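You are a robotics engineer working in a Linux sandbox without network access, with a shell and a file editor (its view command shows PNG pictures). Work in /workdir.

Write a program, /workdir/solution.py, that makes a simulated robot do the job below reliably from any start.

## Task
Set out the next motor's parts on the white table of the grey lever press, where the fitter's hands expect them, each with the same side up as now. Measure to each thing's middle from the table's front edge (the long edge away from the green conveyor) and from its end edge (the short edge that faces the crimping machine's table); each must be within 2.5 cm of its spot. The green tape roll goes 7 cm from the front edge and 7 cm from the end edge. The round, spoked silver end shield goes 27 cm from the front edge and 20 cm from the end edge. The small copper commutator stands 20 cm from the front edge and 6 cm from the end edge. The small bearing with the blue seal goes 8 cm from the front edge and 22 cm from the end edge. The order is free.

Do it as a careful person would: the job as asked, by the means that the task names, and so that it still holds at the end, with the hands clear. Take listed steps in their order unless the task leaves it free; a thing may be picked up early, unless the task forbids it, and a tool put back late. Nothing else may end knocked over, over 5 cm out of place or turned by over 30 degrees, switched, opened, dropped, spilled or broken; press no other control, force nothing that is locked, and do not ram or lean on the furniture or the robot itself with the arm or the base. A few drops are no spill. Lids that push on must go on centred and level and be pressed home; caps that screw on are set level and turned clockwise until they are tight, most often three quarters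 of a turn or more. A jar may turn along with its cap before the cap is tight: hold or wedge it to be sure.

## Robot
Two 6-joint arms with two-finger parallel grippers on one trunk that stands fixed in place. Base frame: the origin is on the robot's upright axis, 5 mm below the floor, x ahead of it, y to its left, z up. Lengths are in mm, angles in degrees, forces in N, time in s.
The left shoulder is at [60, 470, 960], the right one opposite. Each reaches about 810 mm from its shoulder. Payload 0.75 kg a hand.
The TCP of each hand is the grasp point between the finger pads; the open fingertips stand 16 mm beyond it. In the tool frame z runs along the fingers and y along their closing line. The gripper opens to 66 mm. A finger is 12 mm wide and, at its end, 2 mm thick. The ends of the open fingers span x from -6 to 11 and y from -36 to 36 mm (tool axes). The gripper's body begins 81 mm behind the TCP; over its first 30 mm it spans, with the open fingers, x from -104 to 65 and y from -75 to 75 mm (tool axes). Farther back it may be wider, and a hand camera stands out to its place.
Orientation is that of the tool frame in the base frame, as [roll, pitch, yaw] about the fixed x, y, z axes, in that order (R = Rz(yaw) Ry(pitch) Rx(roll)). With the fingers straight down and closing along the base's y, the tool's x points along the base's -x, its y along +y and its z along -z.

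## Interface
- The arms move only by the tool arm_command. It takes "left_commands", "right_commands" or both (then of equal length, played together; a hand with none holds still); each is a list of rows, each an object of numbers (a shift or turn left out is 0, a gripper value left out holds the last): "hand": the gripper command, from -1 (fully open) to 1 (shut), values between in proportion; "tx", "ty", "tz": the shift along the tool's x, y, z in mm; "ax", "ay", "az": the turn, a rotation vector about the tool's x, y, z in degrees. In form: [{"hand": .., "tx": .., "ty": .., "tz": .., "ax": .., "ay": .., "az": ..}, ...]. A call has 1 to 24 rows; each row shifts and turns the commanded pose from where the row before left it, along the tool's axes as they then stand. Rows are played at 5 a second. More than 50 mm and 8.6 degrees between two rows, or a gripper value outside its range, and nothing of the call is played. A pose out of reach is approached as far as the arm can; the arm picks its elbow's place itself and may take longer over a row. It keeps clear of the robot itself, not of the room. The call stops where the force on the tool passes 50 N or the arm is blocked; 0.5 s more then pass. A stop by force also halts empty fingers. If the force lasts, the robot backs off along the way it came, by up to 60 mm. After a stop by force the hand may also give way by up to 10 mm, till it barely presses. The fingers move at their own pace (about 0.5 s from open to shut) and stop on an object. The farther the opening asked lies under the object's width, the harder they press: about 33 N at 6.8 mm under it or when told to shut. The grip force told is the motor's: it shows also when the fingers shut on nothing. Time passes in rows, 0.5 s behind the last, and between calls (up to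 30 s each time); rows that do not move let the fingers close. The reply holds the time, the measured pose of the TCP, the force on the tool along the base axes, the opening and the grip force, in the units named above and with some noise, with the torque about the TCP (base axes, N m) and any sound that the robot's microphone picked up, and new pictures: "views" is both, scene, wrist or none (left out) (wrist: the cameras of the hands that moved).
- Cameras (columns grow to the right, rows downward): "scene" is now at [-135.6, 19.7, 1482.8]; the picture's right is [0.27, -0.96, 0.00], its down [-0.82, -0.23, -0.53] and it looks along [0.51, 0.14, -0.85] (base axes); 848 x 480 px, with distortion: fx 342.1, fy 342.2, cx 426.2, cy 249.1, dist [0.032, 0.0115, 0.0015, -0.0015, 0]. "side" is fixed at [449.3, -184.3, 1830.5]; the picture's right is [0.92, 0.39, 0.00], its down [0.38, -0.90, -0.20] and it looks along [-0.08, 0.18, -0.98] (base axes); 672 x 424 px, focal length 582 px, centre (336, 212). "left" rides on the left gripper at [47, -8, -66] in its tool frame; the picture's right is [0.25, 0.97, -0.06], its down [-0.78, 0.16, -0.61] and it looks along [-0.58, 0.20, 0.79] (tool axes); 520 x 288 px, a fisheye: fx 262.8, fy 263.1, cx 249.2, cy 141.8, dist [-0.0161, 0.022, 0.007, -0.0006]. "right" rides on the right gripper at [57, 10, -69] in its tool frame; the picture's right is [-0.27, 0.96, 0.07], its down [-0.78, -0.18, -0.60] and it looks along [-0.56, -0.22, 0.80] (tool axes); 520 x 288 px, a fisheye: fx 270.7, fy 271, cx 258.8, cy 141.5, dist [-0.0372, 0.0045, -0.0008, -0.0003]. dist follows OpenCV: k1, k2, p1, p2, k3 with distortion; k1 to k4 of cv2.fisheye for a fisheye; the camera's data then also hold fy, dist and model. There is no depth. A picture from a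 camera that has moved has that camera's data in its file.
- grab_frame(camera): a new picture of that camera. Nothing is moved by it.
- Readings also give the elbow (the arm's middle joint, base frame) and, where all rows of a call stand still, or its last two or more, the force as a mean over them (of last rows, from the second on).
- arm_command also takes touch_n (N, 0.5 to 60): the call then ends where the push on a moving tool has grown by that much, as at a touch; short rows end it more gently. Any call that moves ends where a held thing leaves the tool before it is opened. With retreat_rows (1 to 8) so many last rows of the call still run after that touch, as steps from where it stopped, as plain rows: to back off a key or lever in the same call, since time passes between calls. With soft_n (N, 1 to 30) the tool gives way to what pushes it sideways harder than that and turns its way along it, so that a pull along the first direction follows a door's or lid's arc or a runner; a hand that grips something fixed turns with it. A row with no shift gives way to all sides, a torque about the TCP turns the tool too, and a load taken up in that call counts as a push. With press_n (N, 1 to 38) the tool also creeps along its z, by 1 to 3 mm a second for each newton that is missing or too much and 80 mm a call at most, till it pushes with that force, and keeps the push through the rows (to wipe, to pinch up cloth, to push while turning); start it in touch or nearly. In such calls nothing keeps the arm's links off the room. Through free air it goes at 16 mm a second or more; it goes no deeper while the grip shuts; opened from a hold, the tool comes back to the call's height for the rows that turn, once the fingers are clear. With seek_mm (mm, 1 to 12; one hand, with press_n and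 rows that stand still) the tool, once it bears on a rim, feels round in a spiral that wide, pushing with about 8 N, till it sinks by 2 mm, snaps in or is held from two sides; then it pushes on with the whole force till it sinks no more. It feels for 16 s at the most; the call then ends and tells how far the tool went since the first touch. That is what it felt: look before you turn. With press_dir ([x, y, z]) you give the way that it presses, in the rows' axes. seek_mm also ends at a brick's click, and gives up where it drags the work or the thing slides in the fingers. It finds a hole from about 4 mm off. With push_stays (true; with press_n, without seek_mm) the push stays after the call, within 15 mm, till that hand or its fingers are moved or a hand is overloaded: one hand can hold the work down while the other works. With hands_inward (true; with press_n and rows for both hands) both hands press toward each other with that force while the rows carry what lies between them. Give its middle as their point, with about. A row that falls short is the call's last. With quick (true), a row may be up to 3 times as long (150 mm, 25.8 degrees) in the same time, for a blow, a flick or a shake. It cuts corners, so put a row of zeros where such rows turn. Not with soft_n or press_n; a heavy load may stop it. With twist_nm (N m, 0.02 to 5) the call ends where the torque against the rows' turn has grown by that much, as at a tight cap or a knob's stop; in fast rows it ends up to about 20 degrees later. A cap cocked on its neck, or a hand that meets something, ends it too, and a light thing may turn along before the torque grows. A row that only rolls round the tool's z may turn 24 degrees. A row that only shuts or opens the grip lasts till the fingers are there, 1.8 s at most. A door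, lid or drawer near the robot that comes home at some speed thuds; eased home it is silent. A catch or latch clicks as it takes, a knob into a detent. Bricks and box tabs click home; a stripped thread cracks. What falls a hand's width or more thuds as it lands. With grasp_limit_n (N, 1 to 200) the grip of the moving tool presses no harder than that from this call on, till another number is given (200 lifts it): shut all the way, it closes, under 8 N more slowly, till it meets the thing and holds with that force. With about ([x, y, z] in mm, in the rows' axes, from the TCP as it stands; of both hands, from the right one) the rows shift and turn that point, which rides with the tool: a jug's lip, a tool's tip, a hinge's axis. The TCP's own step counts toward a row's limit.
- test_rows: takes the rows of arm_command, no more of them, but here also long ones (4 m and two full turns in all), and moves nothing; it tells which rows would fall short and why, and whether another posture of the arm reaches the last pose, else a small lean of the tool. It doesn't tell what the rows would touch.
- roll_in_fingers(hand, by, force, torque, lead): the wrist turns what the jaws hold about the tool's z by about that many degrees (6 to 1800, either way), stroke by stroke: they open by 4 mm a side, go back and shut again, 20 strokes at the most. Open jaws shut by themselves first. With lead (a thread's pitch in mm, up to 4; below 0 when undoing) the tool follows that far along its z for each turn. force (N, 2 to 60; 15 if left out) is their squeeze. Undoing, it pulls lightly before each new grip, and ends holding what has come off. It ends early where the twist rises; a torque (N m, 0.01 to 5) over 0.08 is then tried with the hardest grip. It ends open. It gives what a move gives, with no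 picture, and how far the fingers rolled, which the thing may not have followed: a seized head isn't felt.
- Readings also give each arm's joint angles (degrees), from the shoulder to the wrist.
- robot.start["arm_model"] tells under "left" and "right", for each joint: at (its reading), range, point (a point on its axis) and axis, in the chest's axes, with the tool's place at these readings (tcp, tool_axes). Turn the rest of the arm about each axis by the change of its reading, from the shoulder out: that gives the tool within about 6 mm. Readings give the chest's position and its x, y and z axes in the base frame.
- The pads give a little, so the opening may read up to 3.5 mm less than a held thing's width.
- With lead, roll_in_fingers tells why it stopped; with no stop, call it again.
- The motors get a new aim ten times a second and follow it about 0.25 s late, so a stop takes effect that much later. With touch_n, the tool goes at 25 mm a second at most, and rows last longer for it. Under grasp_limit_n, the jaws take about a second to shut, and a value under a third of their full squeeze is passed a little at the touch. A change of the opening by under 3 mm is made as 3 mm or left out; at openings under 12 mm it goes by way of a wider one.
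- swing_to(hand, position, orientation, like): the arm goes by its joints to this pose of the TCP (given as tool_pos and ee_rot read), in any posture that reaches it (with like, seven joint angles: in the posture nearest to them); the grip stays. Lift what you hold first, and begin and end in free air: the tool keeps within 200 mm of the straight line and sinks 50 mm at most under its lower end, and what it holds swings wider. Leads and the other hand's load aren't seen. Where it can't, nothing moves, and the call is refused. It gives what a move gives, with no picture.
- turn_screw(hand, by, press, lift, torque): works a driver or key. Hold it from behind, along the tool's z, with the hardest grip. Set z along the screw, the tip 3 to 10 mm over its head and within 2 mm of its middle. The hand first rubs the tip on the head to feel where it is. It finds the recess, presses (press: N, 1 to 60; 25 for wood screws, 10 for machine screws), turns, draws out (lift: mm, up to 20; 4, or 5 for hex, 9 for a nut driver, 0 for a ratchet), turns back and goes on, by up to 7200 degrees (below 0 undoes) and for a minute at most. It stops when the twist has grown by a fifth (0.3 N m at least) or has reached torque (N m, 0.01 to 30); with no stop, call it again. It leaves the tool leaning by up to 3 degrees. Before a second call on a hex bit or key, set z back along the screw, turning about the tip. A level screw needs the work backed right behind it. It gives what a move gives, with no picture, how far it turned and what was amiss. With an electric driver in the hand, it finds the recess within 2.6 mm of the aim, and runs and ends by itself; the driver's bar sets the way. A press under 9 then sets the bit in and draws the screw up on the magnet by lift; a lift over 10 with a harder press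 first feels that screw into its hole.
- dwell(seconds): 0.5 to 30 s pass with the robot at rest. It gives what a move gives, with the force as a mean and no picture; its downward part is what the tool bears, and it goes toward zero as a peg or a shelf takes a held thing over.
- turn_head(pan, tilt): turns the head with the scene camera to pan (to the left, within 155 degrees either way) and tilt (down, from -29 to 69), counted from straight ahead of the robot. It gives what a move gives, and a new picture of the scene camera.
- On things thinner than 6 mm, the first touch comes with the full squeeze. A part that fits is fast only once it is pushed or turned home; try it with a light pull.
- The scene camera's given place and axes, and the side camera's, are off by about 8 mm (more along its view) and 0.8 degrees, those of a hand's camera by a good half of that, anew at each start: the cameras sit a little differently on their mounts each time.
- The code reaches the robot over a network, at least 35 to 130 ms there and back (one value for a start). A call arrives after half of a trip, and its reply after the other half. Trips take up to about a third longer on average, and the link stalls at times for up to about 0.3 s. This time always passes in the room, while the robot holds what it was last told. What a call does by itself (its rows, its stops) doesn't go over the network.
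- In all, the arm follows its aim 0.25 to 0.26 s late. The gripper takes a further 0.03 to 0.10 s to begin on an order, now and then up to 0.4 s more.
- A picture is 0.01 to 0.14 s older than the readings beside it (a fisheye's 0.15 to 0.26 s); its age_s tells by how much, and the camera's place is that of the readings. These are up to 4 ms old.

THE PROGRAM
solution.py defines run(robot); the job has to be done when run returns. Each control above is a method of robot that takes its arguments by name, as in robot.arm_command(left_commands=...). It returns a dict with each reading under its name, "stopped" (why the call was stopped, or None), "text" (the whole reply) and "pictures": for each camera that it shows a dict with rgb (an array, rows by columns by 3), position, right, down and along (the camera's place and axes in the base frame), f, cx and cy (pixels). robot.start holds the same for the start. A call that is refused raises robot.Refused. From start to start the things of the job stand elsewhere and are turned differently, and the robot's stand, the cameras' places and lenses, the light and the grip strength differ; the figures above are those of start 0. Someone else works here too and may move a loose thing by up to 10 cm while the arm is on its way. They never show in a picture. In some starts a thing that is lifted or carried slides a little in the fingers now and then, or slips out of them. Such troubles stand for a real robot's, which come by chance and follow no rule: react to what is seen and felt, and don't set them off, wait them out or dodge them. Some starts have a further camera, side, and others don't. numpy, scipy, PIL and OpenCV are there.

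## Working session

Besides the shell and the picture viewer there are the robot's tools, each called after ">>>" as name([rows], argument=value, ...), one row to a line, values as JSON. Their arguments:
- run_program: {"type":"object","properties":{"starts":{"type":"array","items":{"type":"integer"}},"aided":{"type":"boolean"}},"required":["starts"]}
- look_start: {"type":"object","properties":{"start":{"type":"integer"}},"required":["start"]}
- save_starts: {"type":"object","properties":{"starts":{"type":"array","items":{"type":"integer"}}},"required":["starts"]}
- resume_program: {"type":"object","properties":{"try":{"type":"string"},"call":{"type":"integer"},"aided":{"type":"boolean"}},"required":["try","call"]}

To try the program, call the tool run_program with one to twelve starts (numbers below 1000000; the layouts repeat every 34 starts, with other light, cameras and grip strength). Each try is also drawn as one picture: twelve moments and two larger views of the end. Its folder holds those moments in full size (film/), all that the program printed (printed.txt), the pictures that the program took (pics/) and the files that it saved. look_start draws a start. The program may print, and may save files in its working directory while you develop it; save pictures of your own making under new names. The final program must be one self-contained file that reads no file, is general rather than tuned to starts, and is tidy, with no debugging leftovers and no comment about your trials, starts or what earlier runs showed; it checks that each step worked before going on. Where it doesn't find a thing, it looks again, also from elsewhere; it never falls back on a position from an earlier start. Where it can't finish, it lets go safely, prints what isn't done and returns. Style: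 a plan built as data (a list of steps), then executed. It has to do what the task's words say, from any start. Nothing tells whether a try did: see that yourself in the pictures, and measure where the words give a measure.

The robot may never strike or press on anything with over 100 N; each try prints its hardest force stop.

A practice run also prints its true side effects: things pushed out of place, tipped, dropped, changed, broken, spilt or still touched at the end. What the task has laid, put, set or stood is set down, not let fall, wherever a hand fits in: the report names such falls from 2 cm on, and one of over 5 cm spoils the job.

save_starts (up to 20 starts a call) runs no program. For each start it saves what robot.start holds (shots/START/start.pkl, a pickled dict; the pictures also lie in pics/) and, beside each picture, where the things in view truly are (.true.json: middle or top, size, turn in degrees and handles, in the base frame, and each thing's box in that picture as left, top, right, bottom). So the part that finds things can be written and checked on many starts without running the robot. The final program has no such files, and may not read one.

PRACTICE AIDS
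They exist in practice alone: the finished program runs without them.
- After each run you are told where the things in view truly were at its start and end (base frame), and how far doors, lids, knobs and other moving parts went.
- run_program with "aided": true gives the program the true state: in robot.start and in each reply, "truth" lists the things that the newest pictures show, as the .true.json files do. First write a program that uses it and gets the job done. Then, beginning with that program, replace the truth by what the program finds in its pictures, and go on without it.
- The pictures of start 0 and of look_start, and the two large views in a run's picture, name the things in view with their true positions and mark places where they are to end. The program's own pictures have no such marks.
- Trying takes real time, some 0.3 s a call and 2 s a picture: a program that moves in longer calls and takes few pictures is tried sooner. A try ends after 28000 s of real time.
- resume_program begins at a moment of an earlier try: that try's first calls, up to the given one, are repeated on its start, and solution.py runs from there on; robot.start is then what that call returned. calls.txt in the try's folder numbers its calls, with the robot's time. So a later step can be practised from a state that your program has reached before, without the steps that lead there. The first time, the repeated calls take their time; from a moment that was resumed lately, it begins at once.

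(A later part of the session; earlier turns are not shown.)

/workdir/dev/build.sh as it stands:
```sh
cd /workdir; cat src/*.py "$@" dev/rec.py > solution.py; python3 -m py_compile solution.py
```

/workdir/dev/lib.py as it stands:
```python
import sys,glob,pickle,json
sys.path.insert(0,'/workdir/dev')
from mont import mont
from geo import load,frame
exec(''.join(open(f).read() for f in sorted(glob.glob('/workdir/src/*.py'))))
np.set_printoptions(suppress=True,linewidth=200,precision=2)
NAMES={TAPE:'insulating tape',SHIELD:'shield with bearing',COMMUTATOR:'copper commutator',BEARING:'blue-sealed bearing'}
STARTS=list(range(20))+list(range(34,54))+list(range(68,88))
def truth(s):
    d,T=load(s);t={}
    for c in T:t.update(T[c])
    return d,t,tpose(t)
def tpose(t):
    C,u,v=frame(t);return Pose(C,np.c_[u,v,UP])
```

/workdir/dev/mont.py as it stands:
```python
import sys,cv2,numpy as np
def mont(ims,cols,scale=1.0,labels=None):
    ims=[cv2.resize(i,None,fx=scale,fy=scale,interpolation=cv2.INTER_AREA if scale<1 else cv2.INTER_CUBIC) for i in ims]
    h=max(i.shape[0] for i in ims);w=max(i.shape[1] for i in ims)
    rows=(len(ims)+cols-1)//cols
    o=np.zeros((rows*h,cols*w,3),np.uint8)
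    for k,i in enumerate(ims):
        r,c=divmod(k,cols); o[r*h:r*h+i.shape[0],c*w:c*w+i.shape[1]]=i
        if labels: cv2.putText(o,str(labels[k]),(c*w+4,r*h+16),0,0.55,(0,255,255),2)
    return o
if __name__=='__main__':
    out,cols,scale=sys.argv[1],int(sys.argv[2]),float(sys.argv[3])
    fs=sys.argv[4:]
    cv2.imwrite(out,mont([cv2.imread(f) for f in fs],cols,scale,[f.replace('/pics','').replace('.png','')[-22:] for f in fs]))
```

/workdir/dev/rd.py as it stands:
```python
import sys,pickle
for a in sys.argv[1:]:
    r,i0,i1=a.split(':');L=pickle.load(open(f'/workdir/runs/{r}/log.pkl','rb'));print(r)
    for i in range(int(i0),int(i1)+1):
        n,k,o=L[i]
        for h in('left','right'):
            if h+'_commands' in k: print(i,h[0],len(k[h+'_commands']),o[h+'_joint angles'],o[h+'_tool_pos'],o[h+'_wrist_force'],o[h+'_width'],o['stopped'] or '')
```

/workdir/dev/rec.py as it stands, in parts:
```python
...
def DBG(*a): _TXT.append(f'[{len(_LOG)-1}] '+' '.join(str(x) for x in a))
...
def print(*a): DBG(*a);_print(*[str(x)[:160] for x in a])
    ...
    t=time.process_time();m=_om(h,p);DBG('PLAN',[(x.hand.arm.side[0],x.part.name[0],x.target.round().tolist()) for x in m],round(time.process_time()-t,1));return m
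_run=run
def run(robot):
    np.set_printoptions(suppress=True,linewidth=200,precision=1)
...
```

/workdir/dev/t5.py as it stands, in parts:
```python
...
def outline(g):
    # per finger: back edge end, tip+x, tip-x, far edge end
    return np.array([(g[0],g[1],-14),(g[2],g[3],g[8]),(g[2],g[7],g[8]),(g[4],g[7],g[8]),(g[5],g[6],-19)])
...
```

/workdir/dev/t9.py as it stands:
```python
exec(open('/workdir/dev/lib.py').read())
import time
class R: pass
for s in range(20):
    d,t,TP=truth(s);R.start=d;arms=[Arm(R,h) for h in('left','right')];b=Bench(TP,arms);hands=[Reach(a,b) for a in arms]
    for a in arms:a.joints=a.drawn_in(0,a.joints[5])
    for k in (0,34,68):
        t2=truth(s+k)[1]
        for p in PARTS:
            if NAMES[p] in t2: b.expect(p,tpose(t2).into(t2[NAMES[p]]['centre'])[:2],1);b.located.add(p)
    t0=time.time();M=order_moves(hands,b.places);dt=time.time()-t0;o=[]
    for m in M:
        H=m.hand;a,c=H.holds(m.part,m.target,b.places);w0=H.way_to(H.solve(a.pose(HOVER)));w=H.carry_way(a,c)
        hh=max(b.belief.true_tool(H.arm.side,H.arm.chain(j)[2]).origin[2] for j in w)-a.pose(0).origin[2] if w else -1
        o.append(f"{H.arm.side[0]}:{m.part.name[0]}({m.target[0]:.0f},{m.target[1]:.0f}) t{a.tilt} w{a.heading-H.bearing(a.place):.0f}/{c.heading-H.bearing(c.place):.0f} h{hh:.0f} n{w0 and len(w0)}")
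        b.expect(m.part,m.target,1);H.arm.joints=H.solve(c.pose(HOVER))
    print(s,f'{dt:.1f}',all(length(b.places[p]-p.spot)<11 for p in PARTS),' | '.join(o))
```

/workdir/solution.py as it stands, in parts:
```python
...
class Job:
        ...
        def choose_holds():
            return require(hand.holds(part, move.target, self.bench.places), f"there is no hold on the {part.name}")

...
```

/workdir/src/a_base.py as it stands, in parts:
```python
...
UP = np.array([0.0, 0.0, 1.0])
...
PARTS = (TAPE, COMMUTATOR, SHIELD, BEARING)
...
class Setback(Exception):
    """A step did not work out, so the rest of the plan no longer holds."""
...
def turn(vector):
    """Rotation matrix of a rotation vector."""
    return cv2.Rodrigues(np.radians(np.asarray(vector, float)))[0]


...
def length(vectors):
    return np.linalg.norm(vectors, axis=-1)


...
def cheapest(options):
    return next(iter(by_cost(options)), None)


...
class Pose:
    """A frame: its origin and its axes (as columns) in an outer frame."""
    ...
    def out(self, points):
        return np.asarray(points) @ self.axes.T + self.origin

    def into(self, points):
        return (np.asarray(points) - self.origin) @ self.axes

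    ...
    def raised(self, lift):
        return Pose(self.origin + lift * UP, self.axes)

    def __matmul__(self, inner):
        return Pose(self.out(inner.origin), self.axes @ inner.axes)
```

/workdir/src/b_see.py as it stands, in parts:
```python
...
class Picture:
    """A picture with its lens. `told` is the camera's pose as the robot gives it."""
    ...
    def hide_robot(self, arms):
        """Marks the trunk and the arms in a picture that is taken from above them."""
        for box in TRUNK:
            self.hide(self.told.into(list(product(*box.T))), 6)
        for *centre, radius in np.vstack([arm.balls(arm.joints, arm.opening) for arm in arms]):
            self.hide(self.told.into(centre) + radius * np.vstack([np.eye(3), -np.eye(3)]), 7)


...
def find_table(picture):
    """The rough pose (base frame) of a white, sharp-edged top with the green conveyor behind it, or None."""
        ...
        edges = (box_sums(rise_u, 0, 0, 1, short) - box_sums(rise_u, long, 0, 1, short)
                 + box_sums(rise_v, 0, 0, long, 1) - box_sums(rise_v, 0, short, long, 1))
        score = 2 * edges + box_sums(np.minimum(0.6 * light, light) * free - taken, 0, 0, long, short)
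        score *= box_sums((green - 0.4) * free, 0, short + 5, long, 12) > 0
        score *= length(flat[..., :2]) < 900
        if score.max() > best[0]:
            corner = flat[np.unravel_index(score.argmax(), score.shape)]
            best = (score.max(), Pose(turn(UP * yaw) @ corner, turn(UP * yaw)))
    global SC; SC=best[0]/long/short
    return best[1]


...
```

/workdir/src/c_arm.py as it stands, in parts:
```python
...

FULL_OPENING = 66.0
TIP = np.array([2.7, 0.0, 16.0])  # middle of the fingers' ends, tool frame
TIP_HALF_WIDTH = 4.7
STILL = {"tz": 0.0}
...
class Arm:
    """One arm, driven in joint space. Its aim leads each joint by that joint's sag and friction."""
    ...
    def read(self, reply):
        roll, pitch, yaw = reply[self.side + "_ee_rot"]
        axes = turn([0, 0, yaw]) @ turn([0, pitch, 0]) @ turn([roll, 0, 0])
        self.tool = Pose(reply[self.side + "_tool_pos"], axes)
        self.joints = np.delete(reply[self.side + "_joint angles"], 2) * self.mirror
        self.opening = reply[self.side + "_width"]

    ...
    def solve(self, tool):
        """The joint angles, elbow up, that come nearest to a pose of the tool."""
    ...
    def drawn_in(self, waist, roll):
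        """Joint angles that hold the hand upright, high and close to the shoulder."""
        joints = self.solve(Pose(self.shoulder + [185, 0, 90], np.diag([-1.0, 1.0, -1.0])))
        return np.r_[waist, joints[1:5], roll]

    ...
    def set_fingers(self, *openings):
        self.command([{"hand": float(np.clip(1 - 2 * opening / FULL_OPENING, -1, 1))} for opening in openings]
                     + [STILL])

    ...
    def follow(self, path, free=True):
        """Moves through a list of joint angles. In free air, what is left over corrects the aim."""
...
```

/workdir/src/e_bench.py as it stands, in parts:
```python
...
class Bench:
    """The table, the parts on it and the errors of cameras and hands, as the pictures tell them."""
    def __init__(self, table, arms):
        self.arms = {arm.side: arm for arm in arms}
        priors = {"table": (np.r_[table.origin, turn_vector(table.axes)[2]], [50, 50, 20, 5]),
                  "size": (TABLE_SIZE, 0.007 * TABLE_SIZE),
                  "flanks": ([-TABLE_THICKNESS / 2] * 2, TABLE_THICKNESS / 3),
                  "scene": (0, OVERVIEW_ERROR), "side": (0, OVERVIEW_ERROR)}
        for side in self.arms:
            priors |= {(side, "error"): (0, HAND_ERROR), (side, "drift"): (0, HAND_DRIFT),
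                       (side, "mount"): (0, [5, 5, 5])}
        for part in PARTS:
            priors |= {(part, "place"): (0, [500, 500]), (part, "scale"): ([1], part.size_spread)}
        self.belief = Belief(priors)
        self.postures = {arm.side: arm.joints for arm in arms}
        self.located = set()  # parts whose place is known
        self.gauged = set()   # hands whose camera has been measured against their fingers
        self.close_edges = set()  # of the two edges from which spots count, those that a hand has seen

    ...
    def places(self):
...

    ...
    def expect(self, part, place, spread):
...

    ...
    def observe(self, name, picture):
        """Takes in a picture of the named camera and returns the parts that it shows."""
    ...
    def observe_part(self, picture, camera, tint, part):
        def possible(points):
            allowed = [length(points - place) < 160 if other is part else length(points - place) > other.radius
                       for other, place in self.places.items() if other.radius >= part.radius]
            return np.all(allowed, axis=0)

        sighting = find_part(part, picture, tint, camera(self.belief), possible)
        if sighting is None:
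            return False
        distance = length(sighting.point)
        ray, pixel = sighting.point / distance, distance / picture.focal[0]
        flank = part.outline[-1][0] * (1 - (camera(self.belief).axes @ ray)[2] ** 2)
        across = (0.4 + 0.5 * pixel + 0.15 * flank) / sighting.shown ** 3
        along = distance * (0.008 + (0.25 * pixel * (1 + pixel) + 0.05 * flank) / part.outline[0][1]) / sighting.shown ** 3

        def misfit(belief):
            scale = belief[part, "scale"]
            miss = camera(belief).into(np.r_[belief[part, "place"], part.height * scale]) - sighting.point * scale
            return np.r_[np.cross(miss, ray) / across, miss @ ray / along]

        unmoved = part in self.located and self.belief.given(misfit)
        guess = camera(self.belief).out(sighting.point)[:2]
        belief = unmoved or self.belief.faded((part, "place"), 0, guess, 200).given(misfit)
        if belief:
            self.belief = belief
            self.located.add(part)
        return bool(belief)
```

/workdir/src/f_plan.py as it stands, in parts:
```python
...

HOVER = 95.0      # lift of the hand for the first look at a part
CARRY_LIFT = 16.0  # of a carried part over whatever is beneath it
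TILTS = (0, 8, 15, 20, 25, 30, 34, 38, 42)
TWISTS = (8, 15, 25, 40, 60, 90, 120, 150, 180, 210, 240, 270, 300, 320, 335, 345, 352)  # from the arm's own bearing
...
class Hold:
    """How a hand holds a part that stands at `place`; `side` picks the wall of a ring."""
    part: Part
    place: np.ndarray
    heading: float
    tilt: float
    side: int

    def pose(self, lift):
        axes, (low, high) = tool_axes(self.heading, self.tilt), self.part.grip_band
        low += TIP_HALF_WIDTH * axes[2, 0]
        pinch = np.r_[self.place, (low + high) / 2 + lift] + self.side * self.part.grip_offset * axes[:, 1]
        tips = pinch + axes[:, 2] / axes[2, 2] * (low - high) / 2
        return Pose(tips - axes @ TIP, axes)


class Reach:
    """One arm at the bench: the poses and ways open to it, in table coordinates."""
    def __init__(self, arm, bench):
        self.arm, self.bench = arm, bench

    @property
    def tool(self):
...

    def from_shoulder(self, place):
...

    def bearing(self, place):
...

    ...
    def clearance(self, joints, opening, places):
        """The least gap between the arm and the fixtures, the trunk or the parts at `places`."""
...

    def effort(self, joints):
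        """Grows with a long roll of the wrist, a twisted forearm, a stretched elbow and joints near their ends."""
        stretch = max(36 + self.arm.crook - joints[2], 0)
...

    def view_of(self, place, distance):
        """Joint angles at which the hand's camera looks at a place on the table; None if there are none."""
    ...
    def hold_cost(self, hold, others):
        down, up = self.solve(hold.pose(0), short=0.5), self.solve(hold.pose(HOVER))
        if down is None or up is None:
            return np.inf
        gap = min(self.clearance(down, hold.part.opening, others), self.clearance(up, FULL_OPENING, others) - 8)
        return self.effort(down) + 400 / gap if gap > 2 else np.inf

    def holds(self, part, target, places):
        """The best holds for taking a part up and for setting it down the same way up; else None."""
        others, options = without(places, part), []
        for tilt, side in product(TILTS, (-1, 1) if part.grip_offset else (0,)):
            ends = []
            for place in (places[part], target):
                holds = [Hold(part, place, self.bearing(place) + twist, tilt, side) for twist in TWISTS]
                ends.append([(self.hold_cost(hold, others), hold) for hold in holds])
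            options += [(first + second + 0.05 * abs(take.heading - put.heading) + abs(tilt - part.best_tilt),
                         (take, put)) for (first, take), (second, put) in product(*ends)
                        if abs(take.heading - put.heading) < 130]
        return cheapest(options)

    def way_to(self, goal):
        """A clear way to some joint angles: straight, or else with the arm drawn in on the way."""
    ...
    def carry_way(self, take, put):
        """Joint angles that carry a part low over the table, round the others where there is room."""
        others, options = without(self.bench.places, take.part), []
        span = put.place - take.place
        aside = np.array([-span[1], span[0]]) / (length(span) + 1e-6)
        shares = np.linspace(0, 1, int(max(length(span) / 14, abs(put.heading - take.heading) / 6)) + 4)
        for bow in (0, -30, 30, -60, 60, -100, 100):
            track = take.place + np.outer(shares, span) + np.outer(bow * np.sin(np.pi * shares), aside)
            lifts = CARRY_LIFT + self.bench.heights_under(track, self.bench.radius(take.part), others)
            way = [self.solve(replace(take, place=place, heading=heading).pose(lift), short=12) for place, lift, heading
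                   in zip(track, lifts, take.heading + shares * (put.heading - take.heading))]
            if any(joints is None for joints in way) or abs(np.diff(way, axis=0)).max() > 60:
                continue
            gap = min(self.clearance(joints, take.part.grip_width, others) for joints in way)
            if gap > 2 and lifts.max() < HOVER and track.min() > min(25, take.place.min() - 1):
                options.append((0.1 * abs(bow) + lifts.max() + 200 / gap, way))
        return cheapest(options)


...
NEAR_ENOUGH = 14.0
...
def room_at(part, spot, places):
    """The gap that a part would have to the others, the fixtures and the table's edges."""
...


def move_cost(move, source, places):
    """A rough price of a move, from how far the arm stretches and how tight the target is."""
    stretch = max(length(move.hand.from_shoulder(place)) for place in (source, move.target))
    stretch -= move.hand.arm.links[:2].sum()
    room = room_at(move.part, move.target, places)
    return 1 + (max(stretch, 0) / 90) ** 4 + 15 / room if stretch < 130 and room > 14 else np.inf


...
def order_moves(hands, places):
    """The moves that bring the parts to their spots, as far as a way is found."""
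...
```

```bash
cd /workdir && cat > dev/t14.py <<'E'
exec(open('/workdir/dev/lib.py').read())
import time,sys
class R: pass
rng=np.random.default_rng(int(sys.argv[1]));n=bad=0
for s in range(int(sys.argv[1]),20,2):
    d,t,TP=truth(s);R.start=d;arms=[Arm(R,h) for h in('left','right')];b=Bench(TP,arms);hands=[Reach(a,b) for a in arms]
    for k in (0,34,68):
        t2=truth(s+k)[1]
        for p in PARTS:
            if NAMES[p] in t2: b.expect(p,tpose(t2).into(t2[NAMES[p]]['centre'])[:2],1);b.located.add(p)
    P0={p:v.copy() for p,v in b.places.items()}
    for p in PARTS*3:
        while True:
            a=rng.uniform(0,7);q=P0[p]+rng.uniform(55,100)*np.array([np.cos(a),np.sin(a)])
            if room_at(p,q,P0)>12: break
        for x in PARTS: b.expect(x,q if x is p else P0[x],1)
        for a in arms:a.joints=a.drawn_in(0,0)
        t0=time.time();M=order_moves(hands,b.places);dt=time.time()-t0;why=''
        for m in M:
            H=m.hand;hh=H.holds(m.part,m.target,b.places)
            if hh is None: why+=' nohold';break
            a,c=hh
            if H.way_to(H.solve(a.pose(HOVER))) is None: why+=' noway'+m.part.name[0]
            if H.carry_way(a,c) is None: why+=' nocarry'+m.part.name[0]
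            b.expect(m.part,m.target,1);H.arm.joints=H.solve(c.pose(HOVER))
        left=[x.name[0] for x in PARTS if length(b.places[x]-x.spot)>14.1];n+=1
        if left or why or dt>8:
            bad+=1;print(s,p.name[0],P0[p].round(),q.round(),'room',round(room_at(p,q,P0)),'dist',[round(length(H.from_shoulder(q))) for H in hands],left,why,round(dt,1),flush=True)
print(bad,n)
E
export OMP_NUM_THREADS=1 OPENBLAS_NUM_THREADS=1; (python3 dev/t14.py 0 > /tmp/a0 &  python3 dev/t14.py 1 > /tmp/a1; wait); cat /tmp/a0 /tmp/a1
```

```text
2 e [230. 185.] [282. 256.] room 38 dist [751, 762] ['e']  1.6
1 120
1 t [155. 329.] [197. 418.] room 129 dist [742, 909] ['t']  1.5
7 e [301. 101.] [296. 193.] room 23 dist [757, 750] ['e']  1.2
11 t [170. 285.] [248. 345.] room 91 dist [753, 870] ['t']  1.4
3 120
```

```bash
cd /workdir && cp -r src dev/src_v009 && python3 - <<'E'
import re
def sub(f,a,b):
    s=open(f).read(); assert s.count(a)==1,(f,a,s.count(a)); open(f,'w').write(s.replace(a,b))
sub('src/b_see.py',"    global SC; SC=best[0]/long/short\n","")
sub('src/a_base.py',"        return Pose(self.out(inner.origin), self.axes @ inner.axes)\n\n\n\n","        return Pose(self.out(inner.origin), self.axes @ inner.axes)\n\n\n")
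f='src/e_bench.py'
sub(f,"""        across = (0.4 + 0.5 * pixel + 0.15 * flank) / sighting.shown ** 3
        along = distance * (0.008 + (0.25 * pixel * (1 + pixel) + 0.05 * flank) / part.outline[0][1]) / sighting.shown ** 3
""","""        across = 0.4 + 0.5 * pixel + 0.15 * flank
        along = distance * (0.008 + (0.25 * pixel * (1 + pixel) + 0.05 * flank) / part.outline[0][1])
""")
sub(f,"return np.r_[np.cross(miss, ray) / across, miss @ ray / along]","return np.r_[np.cross(miss, ray) / across, miss @ ray / along] * sighting.shown ** 3")
sub(f,"""        self.located = set()  # parts whose place is known
        self.gauged = set()   # hands""","""        self.located = set()      # parts whose place is known
        self.gauged = set()       # hands""")
f='src/f_plan.py'
sub(f,"HOVER = 95.0      #","HOVER = 95.0       #")
sub(f,"TILTS = (0, 8, 15, 20, 25, 30, 34, 38, 42)","TILTS = (0, 8, 15, 20, 25, 30, 34, 38, 42, 48, 54)")
sub(f,'''    """How a hand holds a part that stands at `place`; `side` picks the wall of a ring."""
    part: Part
    place: np.ndarray
    heading: float
    tilt: float
    side: int
''','''    """How a hand holds a part that stands at `place`."""
    part: Part
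    place: np.ndarray
    heading: float
    tilt: float
    side: int          # which wall of a ring
    rise: float = 0.0  # of the fingers over their usual height on the part

    def resembles(self, other):
        return (self.part is other.part and length(self.place - other.place) < 15
                and abs(self.heading - other.heading) + abs(self.tilt - other.tilt) < 12)
''')
sub(f,"(low + high) / 2 + lift]","(low + high) / 2 + self.rise + lift]")
sub(f,"""        self.arm, self.bench = arm, bench
""","""        self.arm, self.bench = arm, bench
        self.failed = []  # holds that were begun and did not end with the part in the hand
""")
sub(f,"        return self.effort(down) + 400 / gap if gap > 2 else np.inf","        return self.effort(down) + 400 / gap + 15 * sum(map(hold.resembles, self.failed)) if gap > 2 else np.inf")
sub(f,"""        for bow in (0, -30, 30, -60, 60, -100, 100):
            track = take.place + np.outer(shares, span) + np.outer(bow * np.sin(np.pi * shares), aside)
""","""        for bow, wave in product((0, -30, 30, -60, 60, -90, 90, -120, 120), (0, -25, 25)):
            swerve = bow * np.sin(np.pi * shares) + wave * np.sin(2 * np.pi * shares)
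            track = take.place + np.outer(shares, span) + np.outer(swerve, aside)
""")
sub(f,"track.min() > min(25, take.place.min() - 1):\n                options.append((0.1 * abs(bow) + lifts.max() + 200 / gap, way))",
"track.min() > min(45, take.place.min() - 1):\n                options.append((0.1 * (abs(bow) + abs(wave)) + 2 * lifts.max() + 200 / gap, way))")
sub(f,"return 1 + (max(stretch, 0) / 90) ** 4 + 15 / room if stretch < 130 and room > 14 else np.inf",
"if stretch > 160 or room < 14:\n        return np.inf\n    return 1 + (max(stretch, 0) / 90) ** 4 + 2 * max(stretch - 125, 0) + 15 / room")
E
cat > src/g_job.py <<'E'
# ---------------------------------------------------------------- the job

ROUNDS = 14        # of planning and working
CLOSING_ROUNDS = 3  # after these, only to let go and to clear the hands
TOLERANCE = 25.0
HEAD_TILT = 50.0
GAUGE_SPOTS = ((190, 200), (140, 300), (240, 130), (130, 140), (230, 330))
EDGE_SPOTS = ((90, 90), (70, 180), (180, 70), (40, 40))
SEARCH_SPOTS = ((110, 110), (280, 110), (110, 280), (280, 280), (170, 430), (420, 70))


class Step:
    """One entry of a plan: an action of the job and what it acts on."""

    def __init__(self, action, *arguments):
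        self.action, self.arguments = action, arguments


def require(condition, complaint):
    if not condition:
        raise Setback(complaint)


def found(value, complaint):
    require(value is not None, complaint)
    return value


class Job:
    """The actions of which a plan is made. Each checks its result and raises Setback if it is amiss."""

    def __init__(self, robot):
        self.robot = robot
        self.arms = [Arm(robot, side) for side in ("left", "right")]
        self.bench, self.hands = None, []
        self.holding = {}  # hand -> the holds in which it took its part up and is to set it down

    def look(self, camera):
        picture = Picture(self.robot.grab_frame(camera=camera)["pictures"][camera])
        return self.bench.observe(camera, picture)

    def head_picture(self, pan, tilt):
        return Picture(self.robot.turn_head(pan=float(pan), tilt=float(tilt))["pictures"]["scene"])

    def look_at(self, hand, place, distance):
        joints = hand.view_of(np.array(place), distance)
        way = None if joints is None else hand.way_to(joints)
        if way is not None:
            hand.arm.follow(way)
            self.look(hand.arm.side)

    def travel(self, hand, joints):
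        hand.arm.follow(found(hand.way_to(found(joints, "a pose is out of reach")), "no way is clear"))

    def glide(self, hand, goal, pace, free=True):
        """Moves the tool straight up or down to a pose, by `pace` a row."""
        rise = hand.tool.origin[2] - goal.origin[2]
        lifts = np.linspace(rise, 0, int(abs(rise) / pace) + 2)[1:]
        hand.arm.follow([found(hand.solve(goal.raised(lift)), "a pose is out of reach") for lift in lifts], free)

    def locate_table(self):
        """Draws the arms in and turns the head until the table shows."""
        for arm in self.arms:
            arm.follow([arm.drawn_in(arm.joints[0], arm.joints[5])])
        first_pan = self.robot.start["head pan, tilt"][0]
        for pan, tilt in ((first_pan, HEAD_TILT), (0, 40), (50, HEAD_TILT), (-50, HEAD_TILT)):
            picture = self.head_picture(pan, tilt)
            picture.hide_robot(self.arms)
            table = find_table(picture)
            if table is not None:
                self.bench = Bench(table, self.arms)
                self.hands = [Reach(arm, self.bench) for arm in self.arms]
                return
        raise Setback("the table is not in sight")

    def park(self, hand):
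        arm = hand.arm
        rests = [arm.drawn_in(waist, arm.joints[5]) for waist in (0, -15, 15, -30, 30)]
        rest = cheapest([(abs(joints[0]) - 2 * min(hand.clearance(joints, FULL_OPENING, {}), 50), joints)
                         for joints in rests])
        if abs(rest - arm.joints).max() > 3:
            self.travel(hand, rest)

    def survey(self):
        """Parks the arms and finds every part: from above, and failing that with the hands' cameras."""
        for hand in self.hands:
            self.park(hand)
        x, y, _ = self.bench.belief.table.out([300, 250, 0])
        pan, seen, last_places = np.degrees(np.arctan2(y, x)), set(), self.bench.places
        for aside, tilt in ((0, HEAD_TILT), (20, 65)):
            seen |= self.bench.observe("scene", self.head_picture(pan + aside, tilt))
            if "side" in self.robot.start["pictures"] and len(seen) < len(PARTS):
                seen |= self.look("side")
            self.bench.located &= seen
            if len(seen) == len(PARTS):
                return
        for place in [place for part, place in last_places.items() if part not in seen] + list(SEARCH_SPOTS):
            if len(self.bench.located) < len(PARTS):
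                hand = min(self.hands, key=lambda hand: length(hand.from_shoulder(place)))
                self.look_at(hand, place, 300)
                self.park(hand)

    def gauge(self, hand):
        """Measures a hand's camera against its fingers, then the hand against the table's two edges."""
        for place in GAUGE_SPOTS:
            if hand.arm.side not in self.bench.gauged:
                self.look_at(hand, place, 210)
        for place in EDGE_SPOTS:
            self.look_at(hand, place, 290)
            if len(self.bench.close_edges) == 2:
                return

    def confirm(self, hand, hold, within):
        """Looks whether a part stands where a hold has it; returns the hold at the place that is seen."""
        require(hold.part in self.look(hand.arm.side), f"the {hold.part.name} is not in sight")
        place = self.bench.places[hold.part]
        require(length(place - hold.place) < within, f"the {hold.part.name} is not where it should be")
        return replace(hold, place=place)

    def approach(self, move):
        """Comes down over a part with a look from high up and one from close by; returns the holds."""
        hand, part = move.hand, move.part
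        take, put = found(hand.holds(part, move.target, self.bench.places), f"the {part.name} offers no hold")
        try:
            self.travel(hand, hand.solve(take.pose(HOVER)))
            self.confirm(hand, take, 30)
            take, put = found(hand.holds(part, move.target, self.bench.places), f"the {part.name} offers no hold")
        finally:
            hand.failed.append(take)
        self.travel(hand, hand.solve(take.pose(HOVER - 10)))
        self.glide(hand, take.pose(part.height + 14 - part.grip_band[0]), 15)
        return self.confirm(hand, take, 10), put

    def pick(self, move):
        """Lowers the fingers round a part, shuts them and lifts it a little."""
        hand, part, arm = move.hand, move.part, move.hand.arm
        take, put = self.approach(move)
        require(room_at(part, move.target, self.bench.places) > 8, f"the {part.name}'s target is taken")
        require(hand.carry_way(take, put), f"there is no way to carry the {part.name}")
        arm.set_fingers(part.opening)
        self.glide(hand, take.pose(part.height + 5 - part.grip_band[0]), 5)
        self.glide(hand, take.pose(0), 5, free=False)
        miss = hand.tool.out(TIP) - take.pose(0).out(TIP)
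        require(length(miss) < 9, f"the fingers did not get down round the {part.name}")
        take, put = self.holding[hand] = replace(take, rise=miss[2]), replace(put, rise=miss[2])
        self.bench.expect(part, take.place, 10)
        arm.set_fingers(*np.linspace(part.opening, part.grip_width - 4, 5)[1:], 0)
        require(-8 < arm.opening - part.grip_width < 12, f"the fingers did not shut on the {part.name}")
        self.glide(hand, take.pose(CARRY_LIFT), 6)
        hand.failed.clear()

    def place(self, move):
        """Carries the held part to its target, sets it down and looks where it stands."""
        hand, arm = move.hand, move.hand.arm
        take, put = self.holding[hand]
        arm.follow(found(hand.carry_way(take, put), f"there is no way to carry the {move.part.name}"))
        require(arm.opening > EMPTY, f"the {move.part.name} has left the fingers")
        self.set_down(hand, put.pose(0))
        self.bench.expect(move.part, put.place, 10)
        self.glide(hand, put.pose(HOVER - put.rise), 15)
        arm.set_fingers(FULL_OPENING)
        self.confirm(hand, put, NEAR_ENOUGH)

    def set_down(self, hand, tool):
        """Lowers a held part to where it should touch and on until the hand stops sinking, then lets go."""
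        arm = hand.arm
        self.glide(hand, tool, 4, free=False)
        for depth in range(3, 60, 3):
            height = hand.tool.origin[2]
            self.glide(hand, tool.raised(-depth), 100, free=False)
            if hand.tool.origin[2] > max(height - 1, tool.origin[2] - depth + 2):
                break
        arm.follow([arm.joints], free=False)
        take, _ = self.holding.pop(hand)
        arm.set_fingers(*np.linspace(arm.opening, take.part.opening, 4)[1:])
        self.glide(hand, hand.tool.raised(30), 5)

    def let_go(self):
        """After a setback: sets down what a hand still holds and lifts the hands clear of the table."""
        for hand in self.hands:
            if hand in self.holding and hand.arm.opening > EMPTY:
                self.set_down(hand, hand.tool)
            self.holding.pop(hand, None)
            height = hand.tool.out(TIP)[2]
            if height < HOVER - 10:
                self.glide(hand, hand.tool.raised(HOVER - height), 10)
            if hand.arm.opening < FULL_OPENING - 3:
                hand.arm.set_fingers(FULL_OPENING)

    def report(self):
        places = self.bench.places if self.bench else {}
        for part in PARTS:
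            if part not in places:
                print(f"Not done: the {part.name} was not found.")
            elif length(places[part] - part.spot) > TOLERANCE:
                print(f"Not done: the {part.name} is {length(places[part] - part.spot):.0f} mm from its spot.")


def plan_look_round(job):
    """The steps that free the hands and find out how things stand."""
    return [Step(job.let_go if job.bench else job.locate_table), Step(job.survey)]


def plan_work(job):
    """The steps that are still needed, from what is known now. Only one arm is out at a time."""
    plan, gauged = [], set(job.bench.gauged)
    for hand, moves in groupby(order_moves(job.hands, job.bench.places), key=lambda move: move.hand):
        if hand.arm.side not in gauged:
            gauged.add(hand.arm.side)
            plan.append(Step(job.gauge, hand))
        for move in moves:
            plan += [Step(job.pick, move), Step(job.place, move)]
        plan.append(Step(job.park, hand))
    return plan + [Step(job.survey)] if plan else []


def run(robot):
    job = Job(robot)
    plan = plan_look_round(job)
    for count in range(ROUNDS + CLOSING_ROUNDS):
        try:
            for step in plan:
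                step.action(*step.arguments)
            plan = plan_work(job) if count < ROUNDS else []
        except (Setback, robot.Refused, np.linalg.LinAlgError) as setback:
            print(f"Planning anew: {setback}")
            plan = plan_look_round(job)
        if not plan:
            break
    else:
        print("Not done: the hands are not parked and the table is not checked.")
    job.report()
E
python3 - <<'E'
f='/workdir/src/c_arm.py';s=open(f).read()
s=s.replace("FULL_OPENING = 66.0\n","FULL_OPENING = 66.0\nEMPTY = 4.0  # shut fingers that read less than this hold nothing\n");open(f,'w').write(s)
E
grep -h "stopped\|Planning" runs/00[89]*/printed.txt; python3 dev/rd.py 009_start12:56:66 009_start3:61:70
```

```text
Planning anew: the commutator is not where it was
Planning anew: the tape roll is not in sight
Planning anew: the end shield is not in sight
Planning anew: the left arm stopped: stopped in row 5 (left hand): the held thing left the tool; the commanded pose is now the measured one
Planning anew: the blue-sealed bearing is not in sight
Planning anew: the right arm stopped: stopped in row 5 (right hand): the held thing left the tool; the commanded pose is now the measured one
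Planning anew: the tape roll is not in sight
Planning anew: the tape roll is not where it was
009_start12
56 l 4 [27.3, 26.8, 0.0, 98.7, 1.4, 54.4, -5.2] [443.2, 267.9, 826.9] [0.2, -0.3, 4.6] 62.1 
57 l 7 [27.3, 29.7, 0.0, 99.3, 1.1, 50.9, -5.0] [444.1, 268.3, 802.7] [1.6, -0.5, 6.1] 62.1 
58 l 6 [27.3, 29.7, 0.0, 99.4, 1.4, 50.7, -5.1] [444.3, 267.7, 802.4] [-0.2, 0.6, 5.6] 42.2 
59 l 5 [27.3, 28.1, 0.0, 98.6, 1.0, 53.5, -4.9] [444.2, 268.3, 817.8] [-2.1, 1.7, -0.2] 31.0 stopped in row 5 (left hand): the held thing left the tool; the commanded pose is now the measured one
60 l 3 [27.3, 28.1, 0.0, 98.6, 1.1, 53.5, -4.7] [444.2, 268.4, 817.8] [0.8, -1.3, -0.3] 31.0 
61 l 3 [27.2, 28.1, 0.0, 98.7, 1.2, 53.1, -4.8] [445.0, 268.3, 817.3] [6.0, -3.3, 13.3] 31.0 
62 l 3 [27.2, 28.1, 0.0, 98.7, 1.2, 53.1, -4.8] [445.0, 268.3, 817.3] [10.0, -6.1, 12.7] 31.0 
63 l 4 [27.2, 28.1, 0.0, 99.3, 1.2, 52.8, -4.9] [442.2, 269.9, 814.5] [1.9, -1.3, 6.2] 62.1 
64 l 9 [27.2, 25.2, 0.0, 98.1, 1.2, 57.3, -4.5] [441.4, 270.3, 842.0] [0.3, -0.2, -9.1] 62.1 
65 l 7 [27.1, 21.1, 0.0, 95.2, 1.2, 64.3, -4.4] [441.6, 270.8, 886.2] [-0.1, -0.3, -9.6] 62.1 
66 l 2 [27.1, 21.1, 0.0, 94.9, 1.2, 64.6, -4.4] [442.4, 270.6, 887.7] [-1.6, 0.7, -9.2] 65.9 
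009_start3
61 r 4 [25.2, 24.7, 0.0, 106.9, 9.6, 23.3, 161.3] [497.0, -250.0, 828.4] [3.4, 1.8, 5.7] 62.1 
62 r 7 [25.2, 27.4, 0.0, 107.4, 11.9, 20.0, 159.2] [496.8, -248.3, 807.7] [3.1, 1.3, 6.1] 62.1 
63 r 6 [25.2, 27.4, 0.0, 107.4, 12.4, 19.8, 158.5] [497.3, -247.9, 808.2] [3.4, 0.8, 8.5] 41.6 
64 r 5 [25.3, 26.1, 0.0, 107.0, 10.6, 22.5, 160.3] [494.9, -248.9, 817.4] [-0.4, -0.6, -12.6] 41.3 
65 r 22 [28.6, 29.4, 0.0, 99.1, 8.2, 26.3, 163.7] [510.7, -210.4, 825.5] [4.2, 2.8, 1.0] 0.0 stopped in row 5 (right hand): the held thing left the tool; the commanded pose is now the measured one
66 r 9 [28.4, 23.1, 0.0, 96.1, 6.0, 36.0, 166.3] [509.9, -212.4, 885.1] [-0.7, -0.2, -9.9] 0.0 
67 r 2 [28.4, 23.1, 0.0, 96.0, 5.7, 36.0, 166.3] [510.5, -213.0, 885.4] [0.2, 0.2, -7.9] 65.9 
68 r 13 [0.1, -33.1, 0.0, 122.2, 0.1, 91.3, 166.5] [244.5, -469.5, 1049.1] [9.9, -0.3, 4.1] 65.9 
70 r 12 [25.2, 17.3, 0.0, 102.1, 7.2, 35.2, 163.6] [500.5, -247.2, 901.3] [-12.1, -6.6, 2.0] 65.9 
```

```bash
cd /workdir && python3 - <<'E'
def sub(f,a,b):
    s=open(f).read(); assert s.count(a)==1,(f,a,s.count(a)); open(f,'w').write(s.replace(a,b))
f='src/g_job.py'
sub(f,'''    def approach(self, move):
''','''    def choose_holds(self, move):
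        holds = move.hand.holds(move.part, move.target, self.bench.places)
        take, put = found(holds, f"there is no hold on the {move.part.name}")
        self.attempts[move.hand] = take
        return take, put

    def approach(self, move):
''')
sub(f,'''        take, put = found(hand.holds(part, move.target, self.bench.places), f"the {part.name} offers no hold")
        try:
            self.travel(hand, hand.solve(take.pose(HOVER)))
            self.confirm(hand, take, 30)
            take, put = found(hand.holds(part, move.target, self.bench.places), f"the {part.name} offers no hold")
        finally:
            hand.failed.append(take)
''','''        take, put = self.choose_holds(move)
        self.travel(hand, hand.solve(take.pose(HOVER)))
        self.confirm(hand, take, 30)
        take, put = self.choose_holds(move)
''')
sub(f,"        hand.failed.clear()\n","        del self.attempts[hand]\n")
sub(f,"        self.holding = {}  # hand","        self.attempts = {}  # hand -> the hold in which it is about to take a part up\n        self.holding = {}   # hand")
sub(f,'''        take, _ = self.holding.pop(hand)
        arm.set_fingers(*np.linspace(arm.opening, take.part.opening, 4)[1:])
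''','''        arm.set_fingers(*np.linspace(arm.opening, take.part.opening, 4)[1:])
        del self.holding[hand]
''')
sub(f,'''        arm = hand.arm
        self.glide(hand, tool, 4''','''        arm, (take, _) = hand.arm, self.holding[hand]
        self.glide(hand, tool, 4''')
sub(f,'''        for hand in self.hands:
            if hand in self.holding and''','''        for hand in self.hands:
            if hand in self.attempts:
                hand.failed.append(self.attempts.pop(hand))
            if hand in self.holding and''')
f='dev/rec.py'
s=open(f).read()
s=s.replace("_run=run\n",'''import sys
_req=require
def require(c,t):
    fr=sys._getframe(1);L=fr.f_locals
    if 'get down' in t:
        take,put,hand=L['take'],L['put'],L['hand']
        DBG('take',hand.arm.side,take.part.name,take.place,'tilt',take.tilt,'tw',round(take.heading-hand.bearing(take.place)),round(put.heading-hand.bearing(put.place)),'miss',L['miss']@turn(UP*take.heading))
    if 'did not shut' in t or 'has left' in t: DBG('  width',L['arm'].opening)
    if 'where it should' in t and fr.f_back.f_code.co_name=='place': DBG('  put off by',L['place']-L['hold'].place)
    _req(c,t)
_gl=Job.glide
def _glide(self,hand,goal,pace,free=True):
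    _gl(self,hand,goal,pace,free)
    if pace==100:
        L=sys._getframe(1).f_locals;DBG('   depth',L['depth'],round(L['height']-L['tool'].origin[2],1),hand.tool.origin-L['tool'].origin)
Job.glide=_glide
_run=run
''');open(f,'w').write(s)
E
export OMP_NUM_THREADS=1 OPENBLAS_NUM_THREADS=1; python3 dev/t9.py; (python3 dev/t14.py 0 > /tmp/a0 &  python3 dev/t14.py 1 > /tmp/a1; wait); cat /tmp/a0 /tmp/a1
```

```text
0 1.8 True l:t(70,70) t0 w90/120 h26 n1 | l:c(60,200) t20 w8/8 h16 n1 | r:e(190,110) t20 w8/40 h16 n1 | l:e(200,270) t25 w8/8 h16 n1 | r:b(220,80) t30 w25/25 h16 n1
1 1.7 True l:t(70,70) t25 w15/25 h16 n1 | l:c(60,200) t15 w15/25 h16 n1 | l:e(200,270) t38 w8/8 h16 n1 | l:b(150,150) t15 w15/15 h16 n1 | r:b(220,80) t15 w15/25 h16 n1
2 1.9 True l:t(70,70) t0 w180/210 h26 n1 | l:c(60,200) t15 w15/25 h16 n1 | l:e(200,270) t30 w8/8 h16 n1 | l:b(170,130) t20 w25/15 h16 n1 | r:b(220,80) t15 w40/40 h16 n1
3 1.7 True l:t(70,70) t25 w335/352 h26 n1 | r:c(60,200) t15 w40/25 h16 n1 | r:e(200,270) t25 w8/8 h16 n1 | r:b(220,80) t8 w150/150 h16 n1
4 1.6 True l:t(70,70) t8 w320/320 h16 n1 | r:c(60,200) t25 w8/15 h16 n1 | r:e(200,270) t38 w8/8 h16 n1 | r:b(220,80) t8 w15/15 h16 n1
5 1.9 True r:t(70,70) t0 w210/180 h26 n1 | r:c(60,200) t15 w210/240 h16 n1 | r:e(200,270) t0 w240/240 h16 n1 | r:b(220,80) t8 w240/210 h16 n1
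6 1.9 True l:t(70,70) t0 w210/240 h16 n1 | l:c(60,200) t15 w345/300 h16 n1 | r:e(190,70) t25 w8/40 h16 n1 | l:e(200,270) t25 w352/345 h26 n1 | l:b(220,80) t25 w40/8 h16 n1
7 1.8 True l:t(70,70) t0 w270/270 h26 n1 | l:c(60,200) t15 w345/300 h16 n1 | r:e(190,90) t20 w8/15 h16 n1 | l:e(200,270) t25 w352/345 h16 n1 | r:b(220,80) t30 w335/352 h16 n1
8 1.9 True l:t(70,70) t0 w210/240 h16 n1 | l:c(60,200) t15 w150/180 h16 n1 | l:e(200,270) t0 w180/180 h16 n1 | l:b(220,80) t8 w120/180 h16 n1
9 1.7 True l:t(70,70) t0 w210/240 h16 n1 | l:c(60,200) t25 w25/8 h16 n1 | l:e(200,270) t34 w8/8 h16 n1 | l:b(220,80) t20 w8/15 h16 n1
10 1.8 True l:t(70,70) t0 w240/240 h16 n1 | l:c(60,200) t25 w352/352 h16 n1 | r:e(190,130) t20 w8/8 h16 n1 | l:e(200,270) t34 w352/352 h26 n1 | r:b(220,80) t42 w8/40 h16 n1
11 1.7 True l:t(70,70) t20 w335/345 h16 n1 | l:c(60,200) t30 w352/352 h16 n1 | r:e(190,70) t20 w8/40 h16 n1 | l:e(200,270) t30 w352/352 h26 n1 | r:b(220,80) t25 w8/15 h16 n1
12 1.8 True l:t(70,70) t0 w40/90 h16 n1 | l:c(60,200) t15 w180/180 h16 n1 | l:e(200,270) t0 w180/150 h16 n1 | l:b(220,80) t8 w120/150 h16 n1
13 1.7 True l:t(70,70) t20 w15/40 h37 n1 | l:c(60,200) t20 w60/40 h16 n1 | r:e(200,270) t30 w8/8 h16 n1 | r:b(220,80) t8 w15/15 h16 n1
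14 1.8 True r:t(70,70) t0 w210/180 h26 n1 | r:c(60,200) t15 w240/270 h16 n1 | r:e(200,270) t0 w270/270 h16 n1 | r:b(220,80) t8 w270/270 h16 n1
15 1.7 True l:t(70,70) t0 w270/270 h26 n5 | l:c(60,200) t20 w352/300 h16 n1 | r:e(190,110) t20 w25/25 h16 n1 | l:e(200,270) t25 w352/352 h16 n1 | r:b(220,80) t20 w8/15 h16 n1
16 1.7 True l:t(70,70) t0 w270/270 h16 n5 | r:c(60,200) t15 w60/40 h16 n1 | r:e(200,270) t30 w8/8 h16 n1 | r:b(220,80) t8 w25/15 h16 n1
17 1.9 True l:t(70,70) t0 w180/180 h16 n1 | l:c(60,200) t15 w90/150 h16 n1 | l:e(200,270) t0 w180/150 h16 n1 | l:b(220,80) t8 w120/150 h16 n1
18 1.6 True l:t(70,70) t15 w335/300 h16 n1 | l:c(60,200) t15 w345/320 h16 n1 | l:e(200,270) t34 w352/335 h16 n1 | l:b(220,80) t8 w320/335 h16 n1
19 1.7 True l:t(70,70) t0 w270/270 h16 n5 | r:c(60,200) t20 w25/8 h16 n1 | r:e(200,270) t34 w8/8 h16 n1 | r:b(220,80) t8 w15/15 h16 n1
0 120
0 120
```

```bash
cd /workdir && sed -i 's/track.min() > min(45,/track.min() > min(32,/' src/f_plan.py && sh dev/build.sh && cp solution.py dev/solution_ok.py && sed -i 's/+ abs(tilt - part.best_tilt),/+ 5*abs(tilt - 60),/' solution.py && grep -n "abs(tilt - 60)" solution.py
```

```text
833:            options += [(first + second + 0.05 * abs(take.heading - put.heading) + 5*abs(tilt - 60),
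```

>>> run_program(starts=[38,43])

```text
start 38: the program ran to its end; ended at 299 s after 158 calls; force stops 0; side effects: none; picture: runs/010_start38/film.png
truly, at the start (base frame, mm): insulating tape middle [462.0, 0.0, 800.0], turned -122.0 degrees; lever press table top [515.0, -16.0, 790.0], turned -50.0 degrees; shield with bearing middle [554.0, -154.0, 799.0], turned -140.0 degrees; copper commutator middle [446.0, -169.0, 800.0], turned -102.0 degrees; blue-sealed bearing middle [505.0, -61.0, 794.0], turned -90.0 degrees; press-fit bearing middle [554.0, -154.0, 814.0], slid to 0.0 (shut 0.0, open 9.0); lever press ram middle [705.0, -209.0, 1055.0], slid to -0.0 (shut 0.0, open 60.0)
truly, at the end (base frame, mm): insulating tape middle [349.0, -6.0, 800.0], turned 174.0 degrees; lever press table top [515.0, -16.0, 790.0], turned -50.0 degrees; shield with bearing middle [592.0, 15.0, 799.0], turned -114.0 degrees; copper commutator middle [450.0, 85.0, 800.0], turned -100.0 degrees; blue-sealed bearing middle [505.0, -61.0, 794.0], turned -90.0 degrees
truly, parts that move: press-fit bearing slides from 0 (shut) to 9 (open) mm: 0 at the start, 0 to 0 on the way, 0 at the end; lever press ram slides from 0 (shut) to 60 (open) mm: -0 at the start, -0 to -0 on the way, -0 at the end; lever press lever turns from 0 (shut) to 100 (open) degrees: -0 at the start, -0 to -0 on the way, -0 at the end
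Planning anew: the fingers did not get down round the tape roll
Planning anew: the fingers did not get down round the tape roll
Planning anew: the fingers did not get down round the tape roll
Planning anew: the fingers did not get down round the blue-sealed bearing
Planning anew: the fingers did not get down round the blue-sealed bearing
Planning anew: the fingers did not get down round the blue-sealed bearing
Planning anew: the fingers did not get down round the blue-sealed bearing
Not done: the blue-sealed bearing is 81 mm from its spot.

start 43: the program ran to its end; ended at 269 s after 140 calls; force stops 0; side effects: none; picture: runs/010_start43/film.png
truly, at the start (base frame, mm): insulating tape middle [481.0, 202.0, 795.0], turned 123.0 degrees; lever press table top [531.0, 104.0, 786.0], turned -38.0 degrees; shield with bearing middle [589.0, 2.0, 796.0], turned 51.0 degrees; copper commutator middle [499.0, -29.0, 797.0], turned -130.0 degrees; blue-sealed bearing middle [464.0, 110.0, 791.0], turned -165.0 degrees; press-fit bearing middle [589.0, 2.0, 810.0], slid to 0.0 (shut 0.0, open 9.0)
truly, at the end (base frame, mm): insulating tape middle [364.0, 71.0, 795.0], turned 128.0 degrees; lever press table top [531.0, 104.0, 786.0], turned -38.0 degrees; shield with bearing middle [589.0, 2.0, 796.0], turned 51.0 degrees; copper commutator middle [442.0, 175.0, 797.0], turned -120.0 degrees; blue-sealed bearing middle [464.0, 110.0, 791.0], turned -165.0 degrees
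truly, parts that move: press-fit bearing slides from 0 (shut) to 9 (open) mm: 0 at the start, 0 to 0 on the way, 0 at the end; lever press ram slides from 0 (shut) to 60 (open) mm: -0 at the start, -0 to -0 on the way, -0 at the end; lever press lever turns from 0 (shut) to 100 (open) degrees: -0 at the start, -0 to -0 on the way, -0 at the end
Planning anew: the fingers did not get down round the commutator
Planning anew: the fingers did not get down round the commutator
Planning anew: the fingers did not get down round the commutator
Planning anew: the fingers did not get down round the end shield
Planning anew: the fingers did not get down round the end shield
Planning anew: the fingers did not get down round the end shield
Planning anew: the fingers did not get down round the end shield
Not done: the end shield is 145 mm from its spot.
Not done: the blue-sealed bearing is 127 mm from its spot.
```

```bash
cd /workdir && cp dev/solution_ok.py solution.py; grep -h "take\|width\|put off" runs/010_start38/dbg.txt runs/010_start43/dbg.txt | cut -c1-150; grep -h take runs/00[89]*/dbg.txt | awk '{for(i=1;i<=NF;i++) if($i=="tilt" && $(i+1)>=34) print}'
```

```text
[20] take left tape roll [131.5 167.7] tilt 54 tw 300 300 miss [ 1.   4.  12.7]
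[32] take left tape roll [131.5 167.4] tilt 54 tw 320 300 miss [ 0.5  5.2 12. ]
[44] take left tape roll [131.5 167.2] tilt 54 tw 335 300 miss [ 0.8  4.3 12. ]
[56] take left tape roll [131.8 166.9] tilt 54 tw 352 300 miss [2.  0.8 7.2]
[57]   width 16.3
[59]   width 16.3
[67]   put off by [-2.1  6. ]
[80] take right commutator [249.8  44.9] tilt 54 tw 40 25 miss [ 0.6 -0.2  1.4]
[81]   width 24.4
[83]   width 24.4
[91]   put off by [-1.4  6.8]
[99] take right end shield [307.2 137.1] tilt 54 tw 8 25 miss [ 1.2 -0.4  1.1]
[100]   width 42.2
[102]   width 42.2
[110]   put off by [2.5 0.6]
[118] take right blue-sealed bearing [204.9 159.4] tilt 54 tw 40 40 miss [ 1.4 -5.2 19.9]
[130] take right blue-sealed bearing [204.9 159.3] tilt 54 tw 25 40 miss [ 3.2 -6.9 21.3]
[142] take right blue-sealed bearing [204.8 159.3] tilt 54 tw 60 60 miss [ 0.3 -3.6 17.1]
[154] take right blue-sealed bearing [204.7 159.3] tilt 54 tw 8 40 miss [ 3.6 -2.7 19.5]
[18] take left tape roll [ 79.7 245.9] tilt 54 tw 300 320 miss [1.4 3.5 7.7]
[19]   width 15.8
[21]   width 15.5
[29]   put off by [-0.4 -1.1]
[39] take left commutator [236.4  74.5] tilt 54 tw 40 25 miss [ 2.1 -3.9 15.8]
[53] take left commutator [236.6  74.5] tilt 54 tw 40 25 miss [ 2.2 -4.7 15.7]
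[67] take left commutator [236.8  74.6] tilt 54 tw 40 25 miss [ 1.9 -2.  15.3]
[80] take left commutator [236.9  74.6] tilt 42 tw 40 40 miss [-1.2 -0.1 -2.6]
[81]   width 27.9
[83]   width 27.9
[91]   put off by [ 4.7 -1.1]
[100] take left end shield [288.2 154.9] tilt 54 tw 335 320 miss [ 0.7  0.9 11.1]
[112] take left end shield [288.2 154.9] tilt 54 tw 320 320 miss [ 1.1  2.9 12.3]
[124] take left end shield [288.2 155. ] tilt 54 tw 335 320 miss [ 3.1  1.6 11.7]
[136] take left end shield [288.2 155. ] tilt 54 tw 320 320 miss [ 1.1  3.  12.3]
[112] take right blue-sealed bearing [114.4 190.3] tilt 38 tw 40 40 miss [-0.9 -1.6  2.4]
[60] take left end shield [229.2 176.1] tilt 38 tw 8 8 miss [-0.5  0.3  2.3]
[90] take left end shield [189.  132.3] tilt 34 tw 352 352 miss [-0.6  0.4 -0.3]
[57] take right end shield [308.8 138.9] tilt 38 tw 8 8 miss [ 0.7 -0.1 -0.6]
[67] take left end shield [287.8 154.8] tilt 34 tw 8 8 miss [ 0.6 -0.1  5.7]
```

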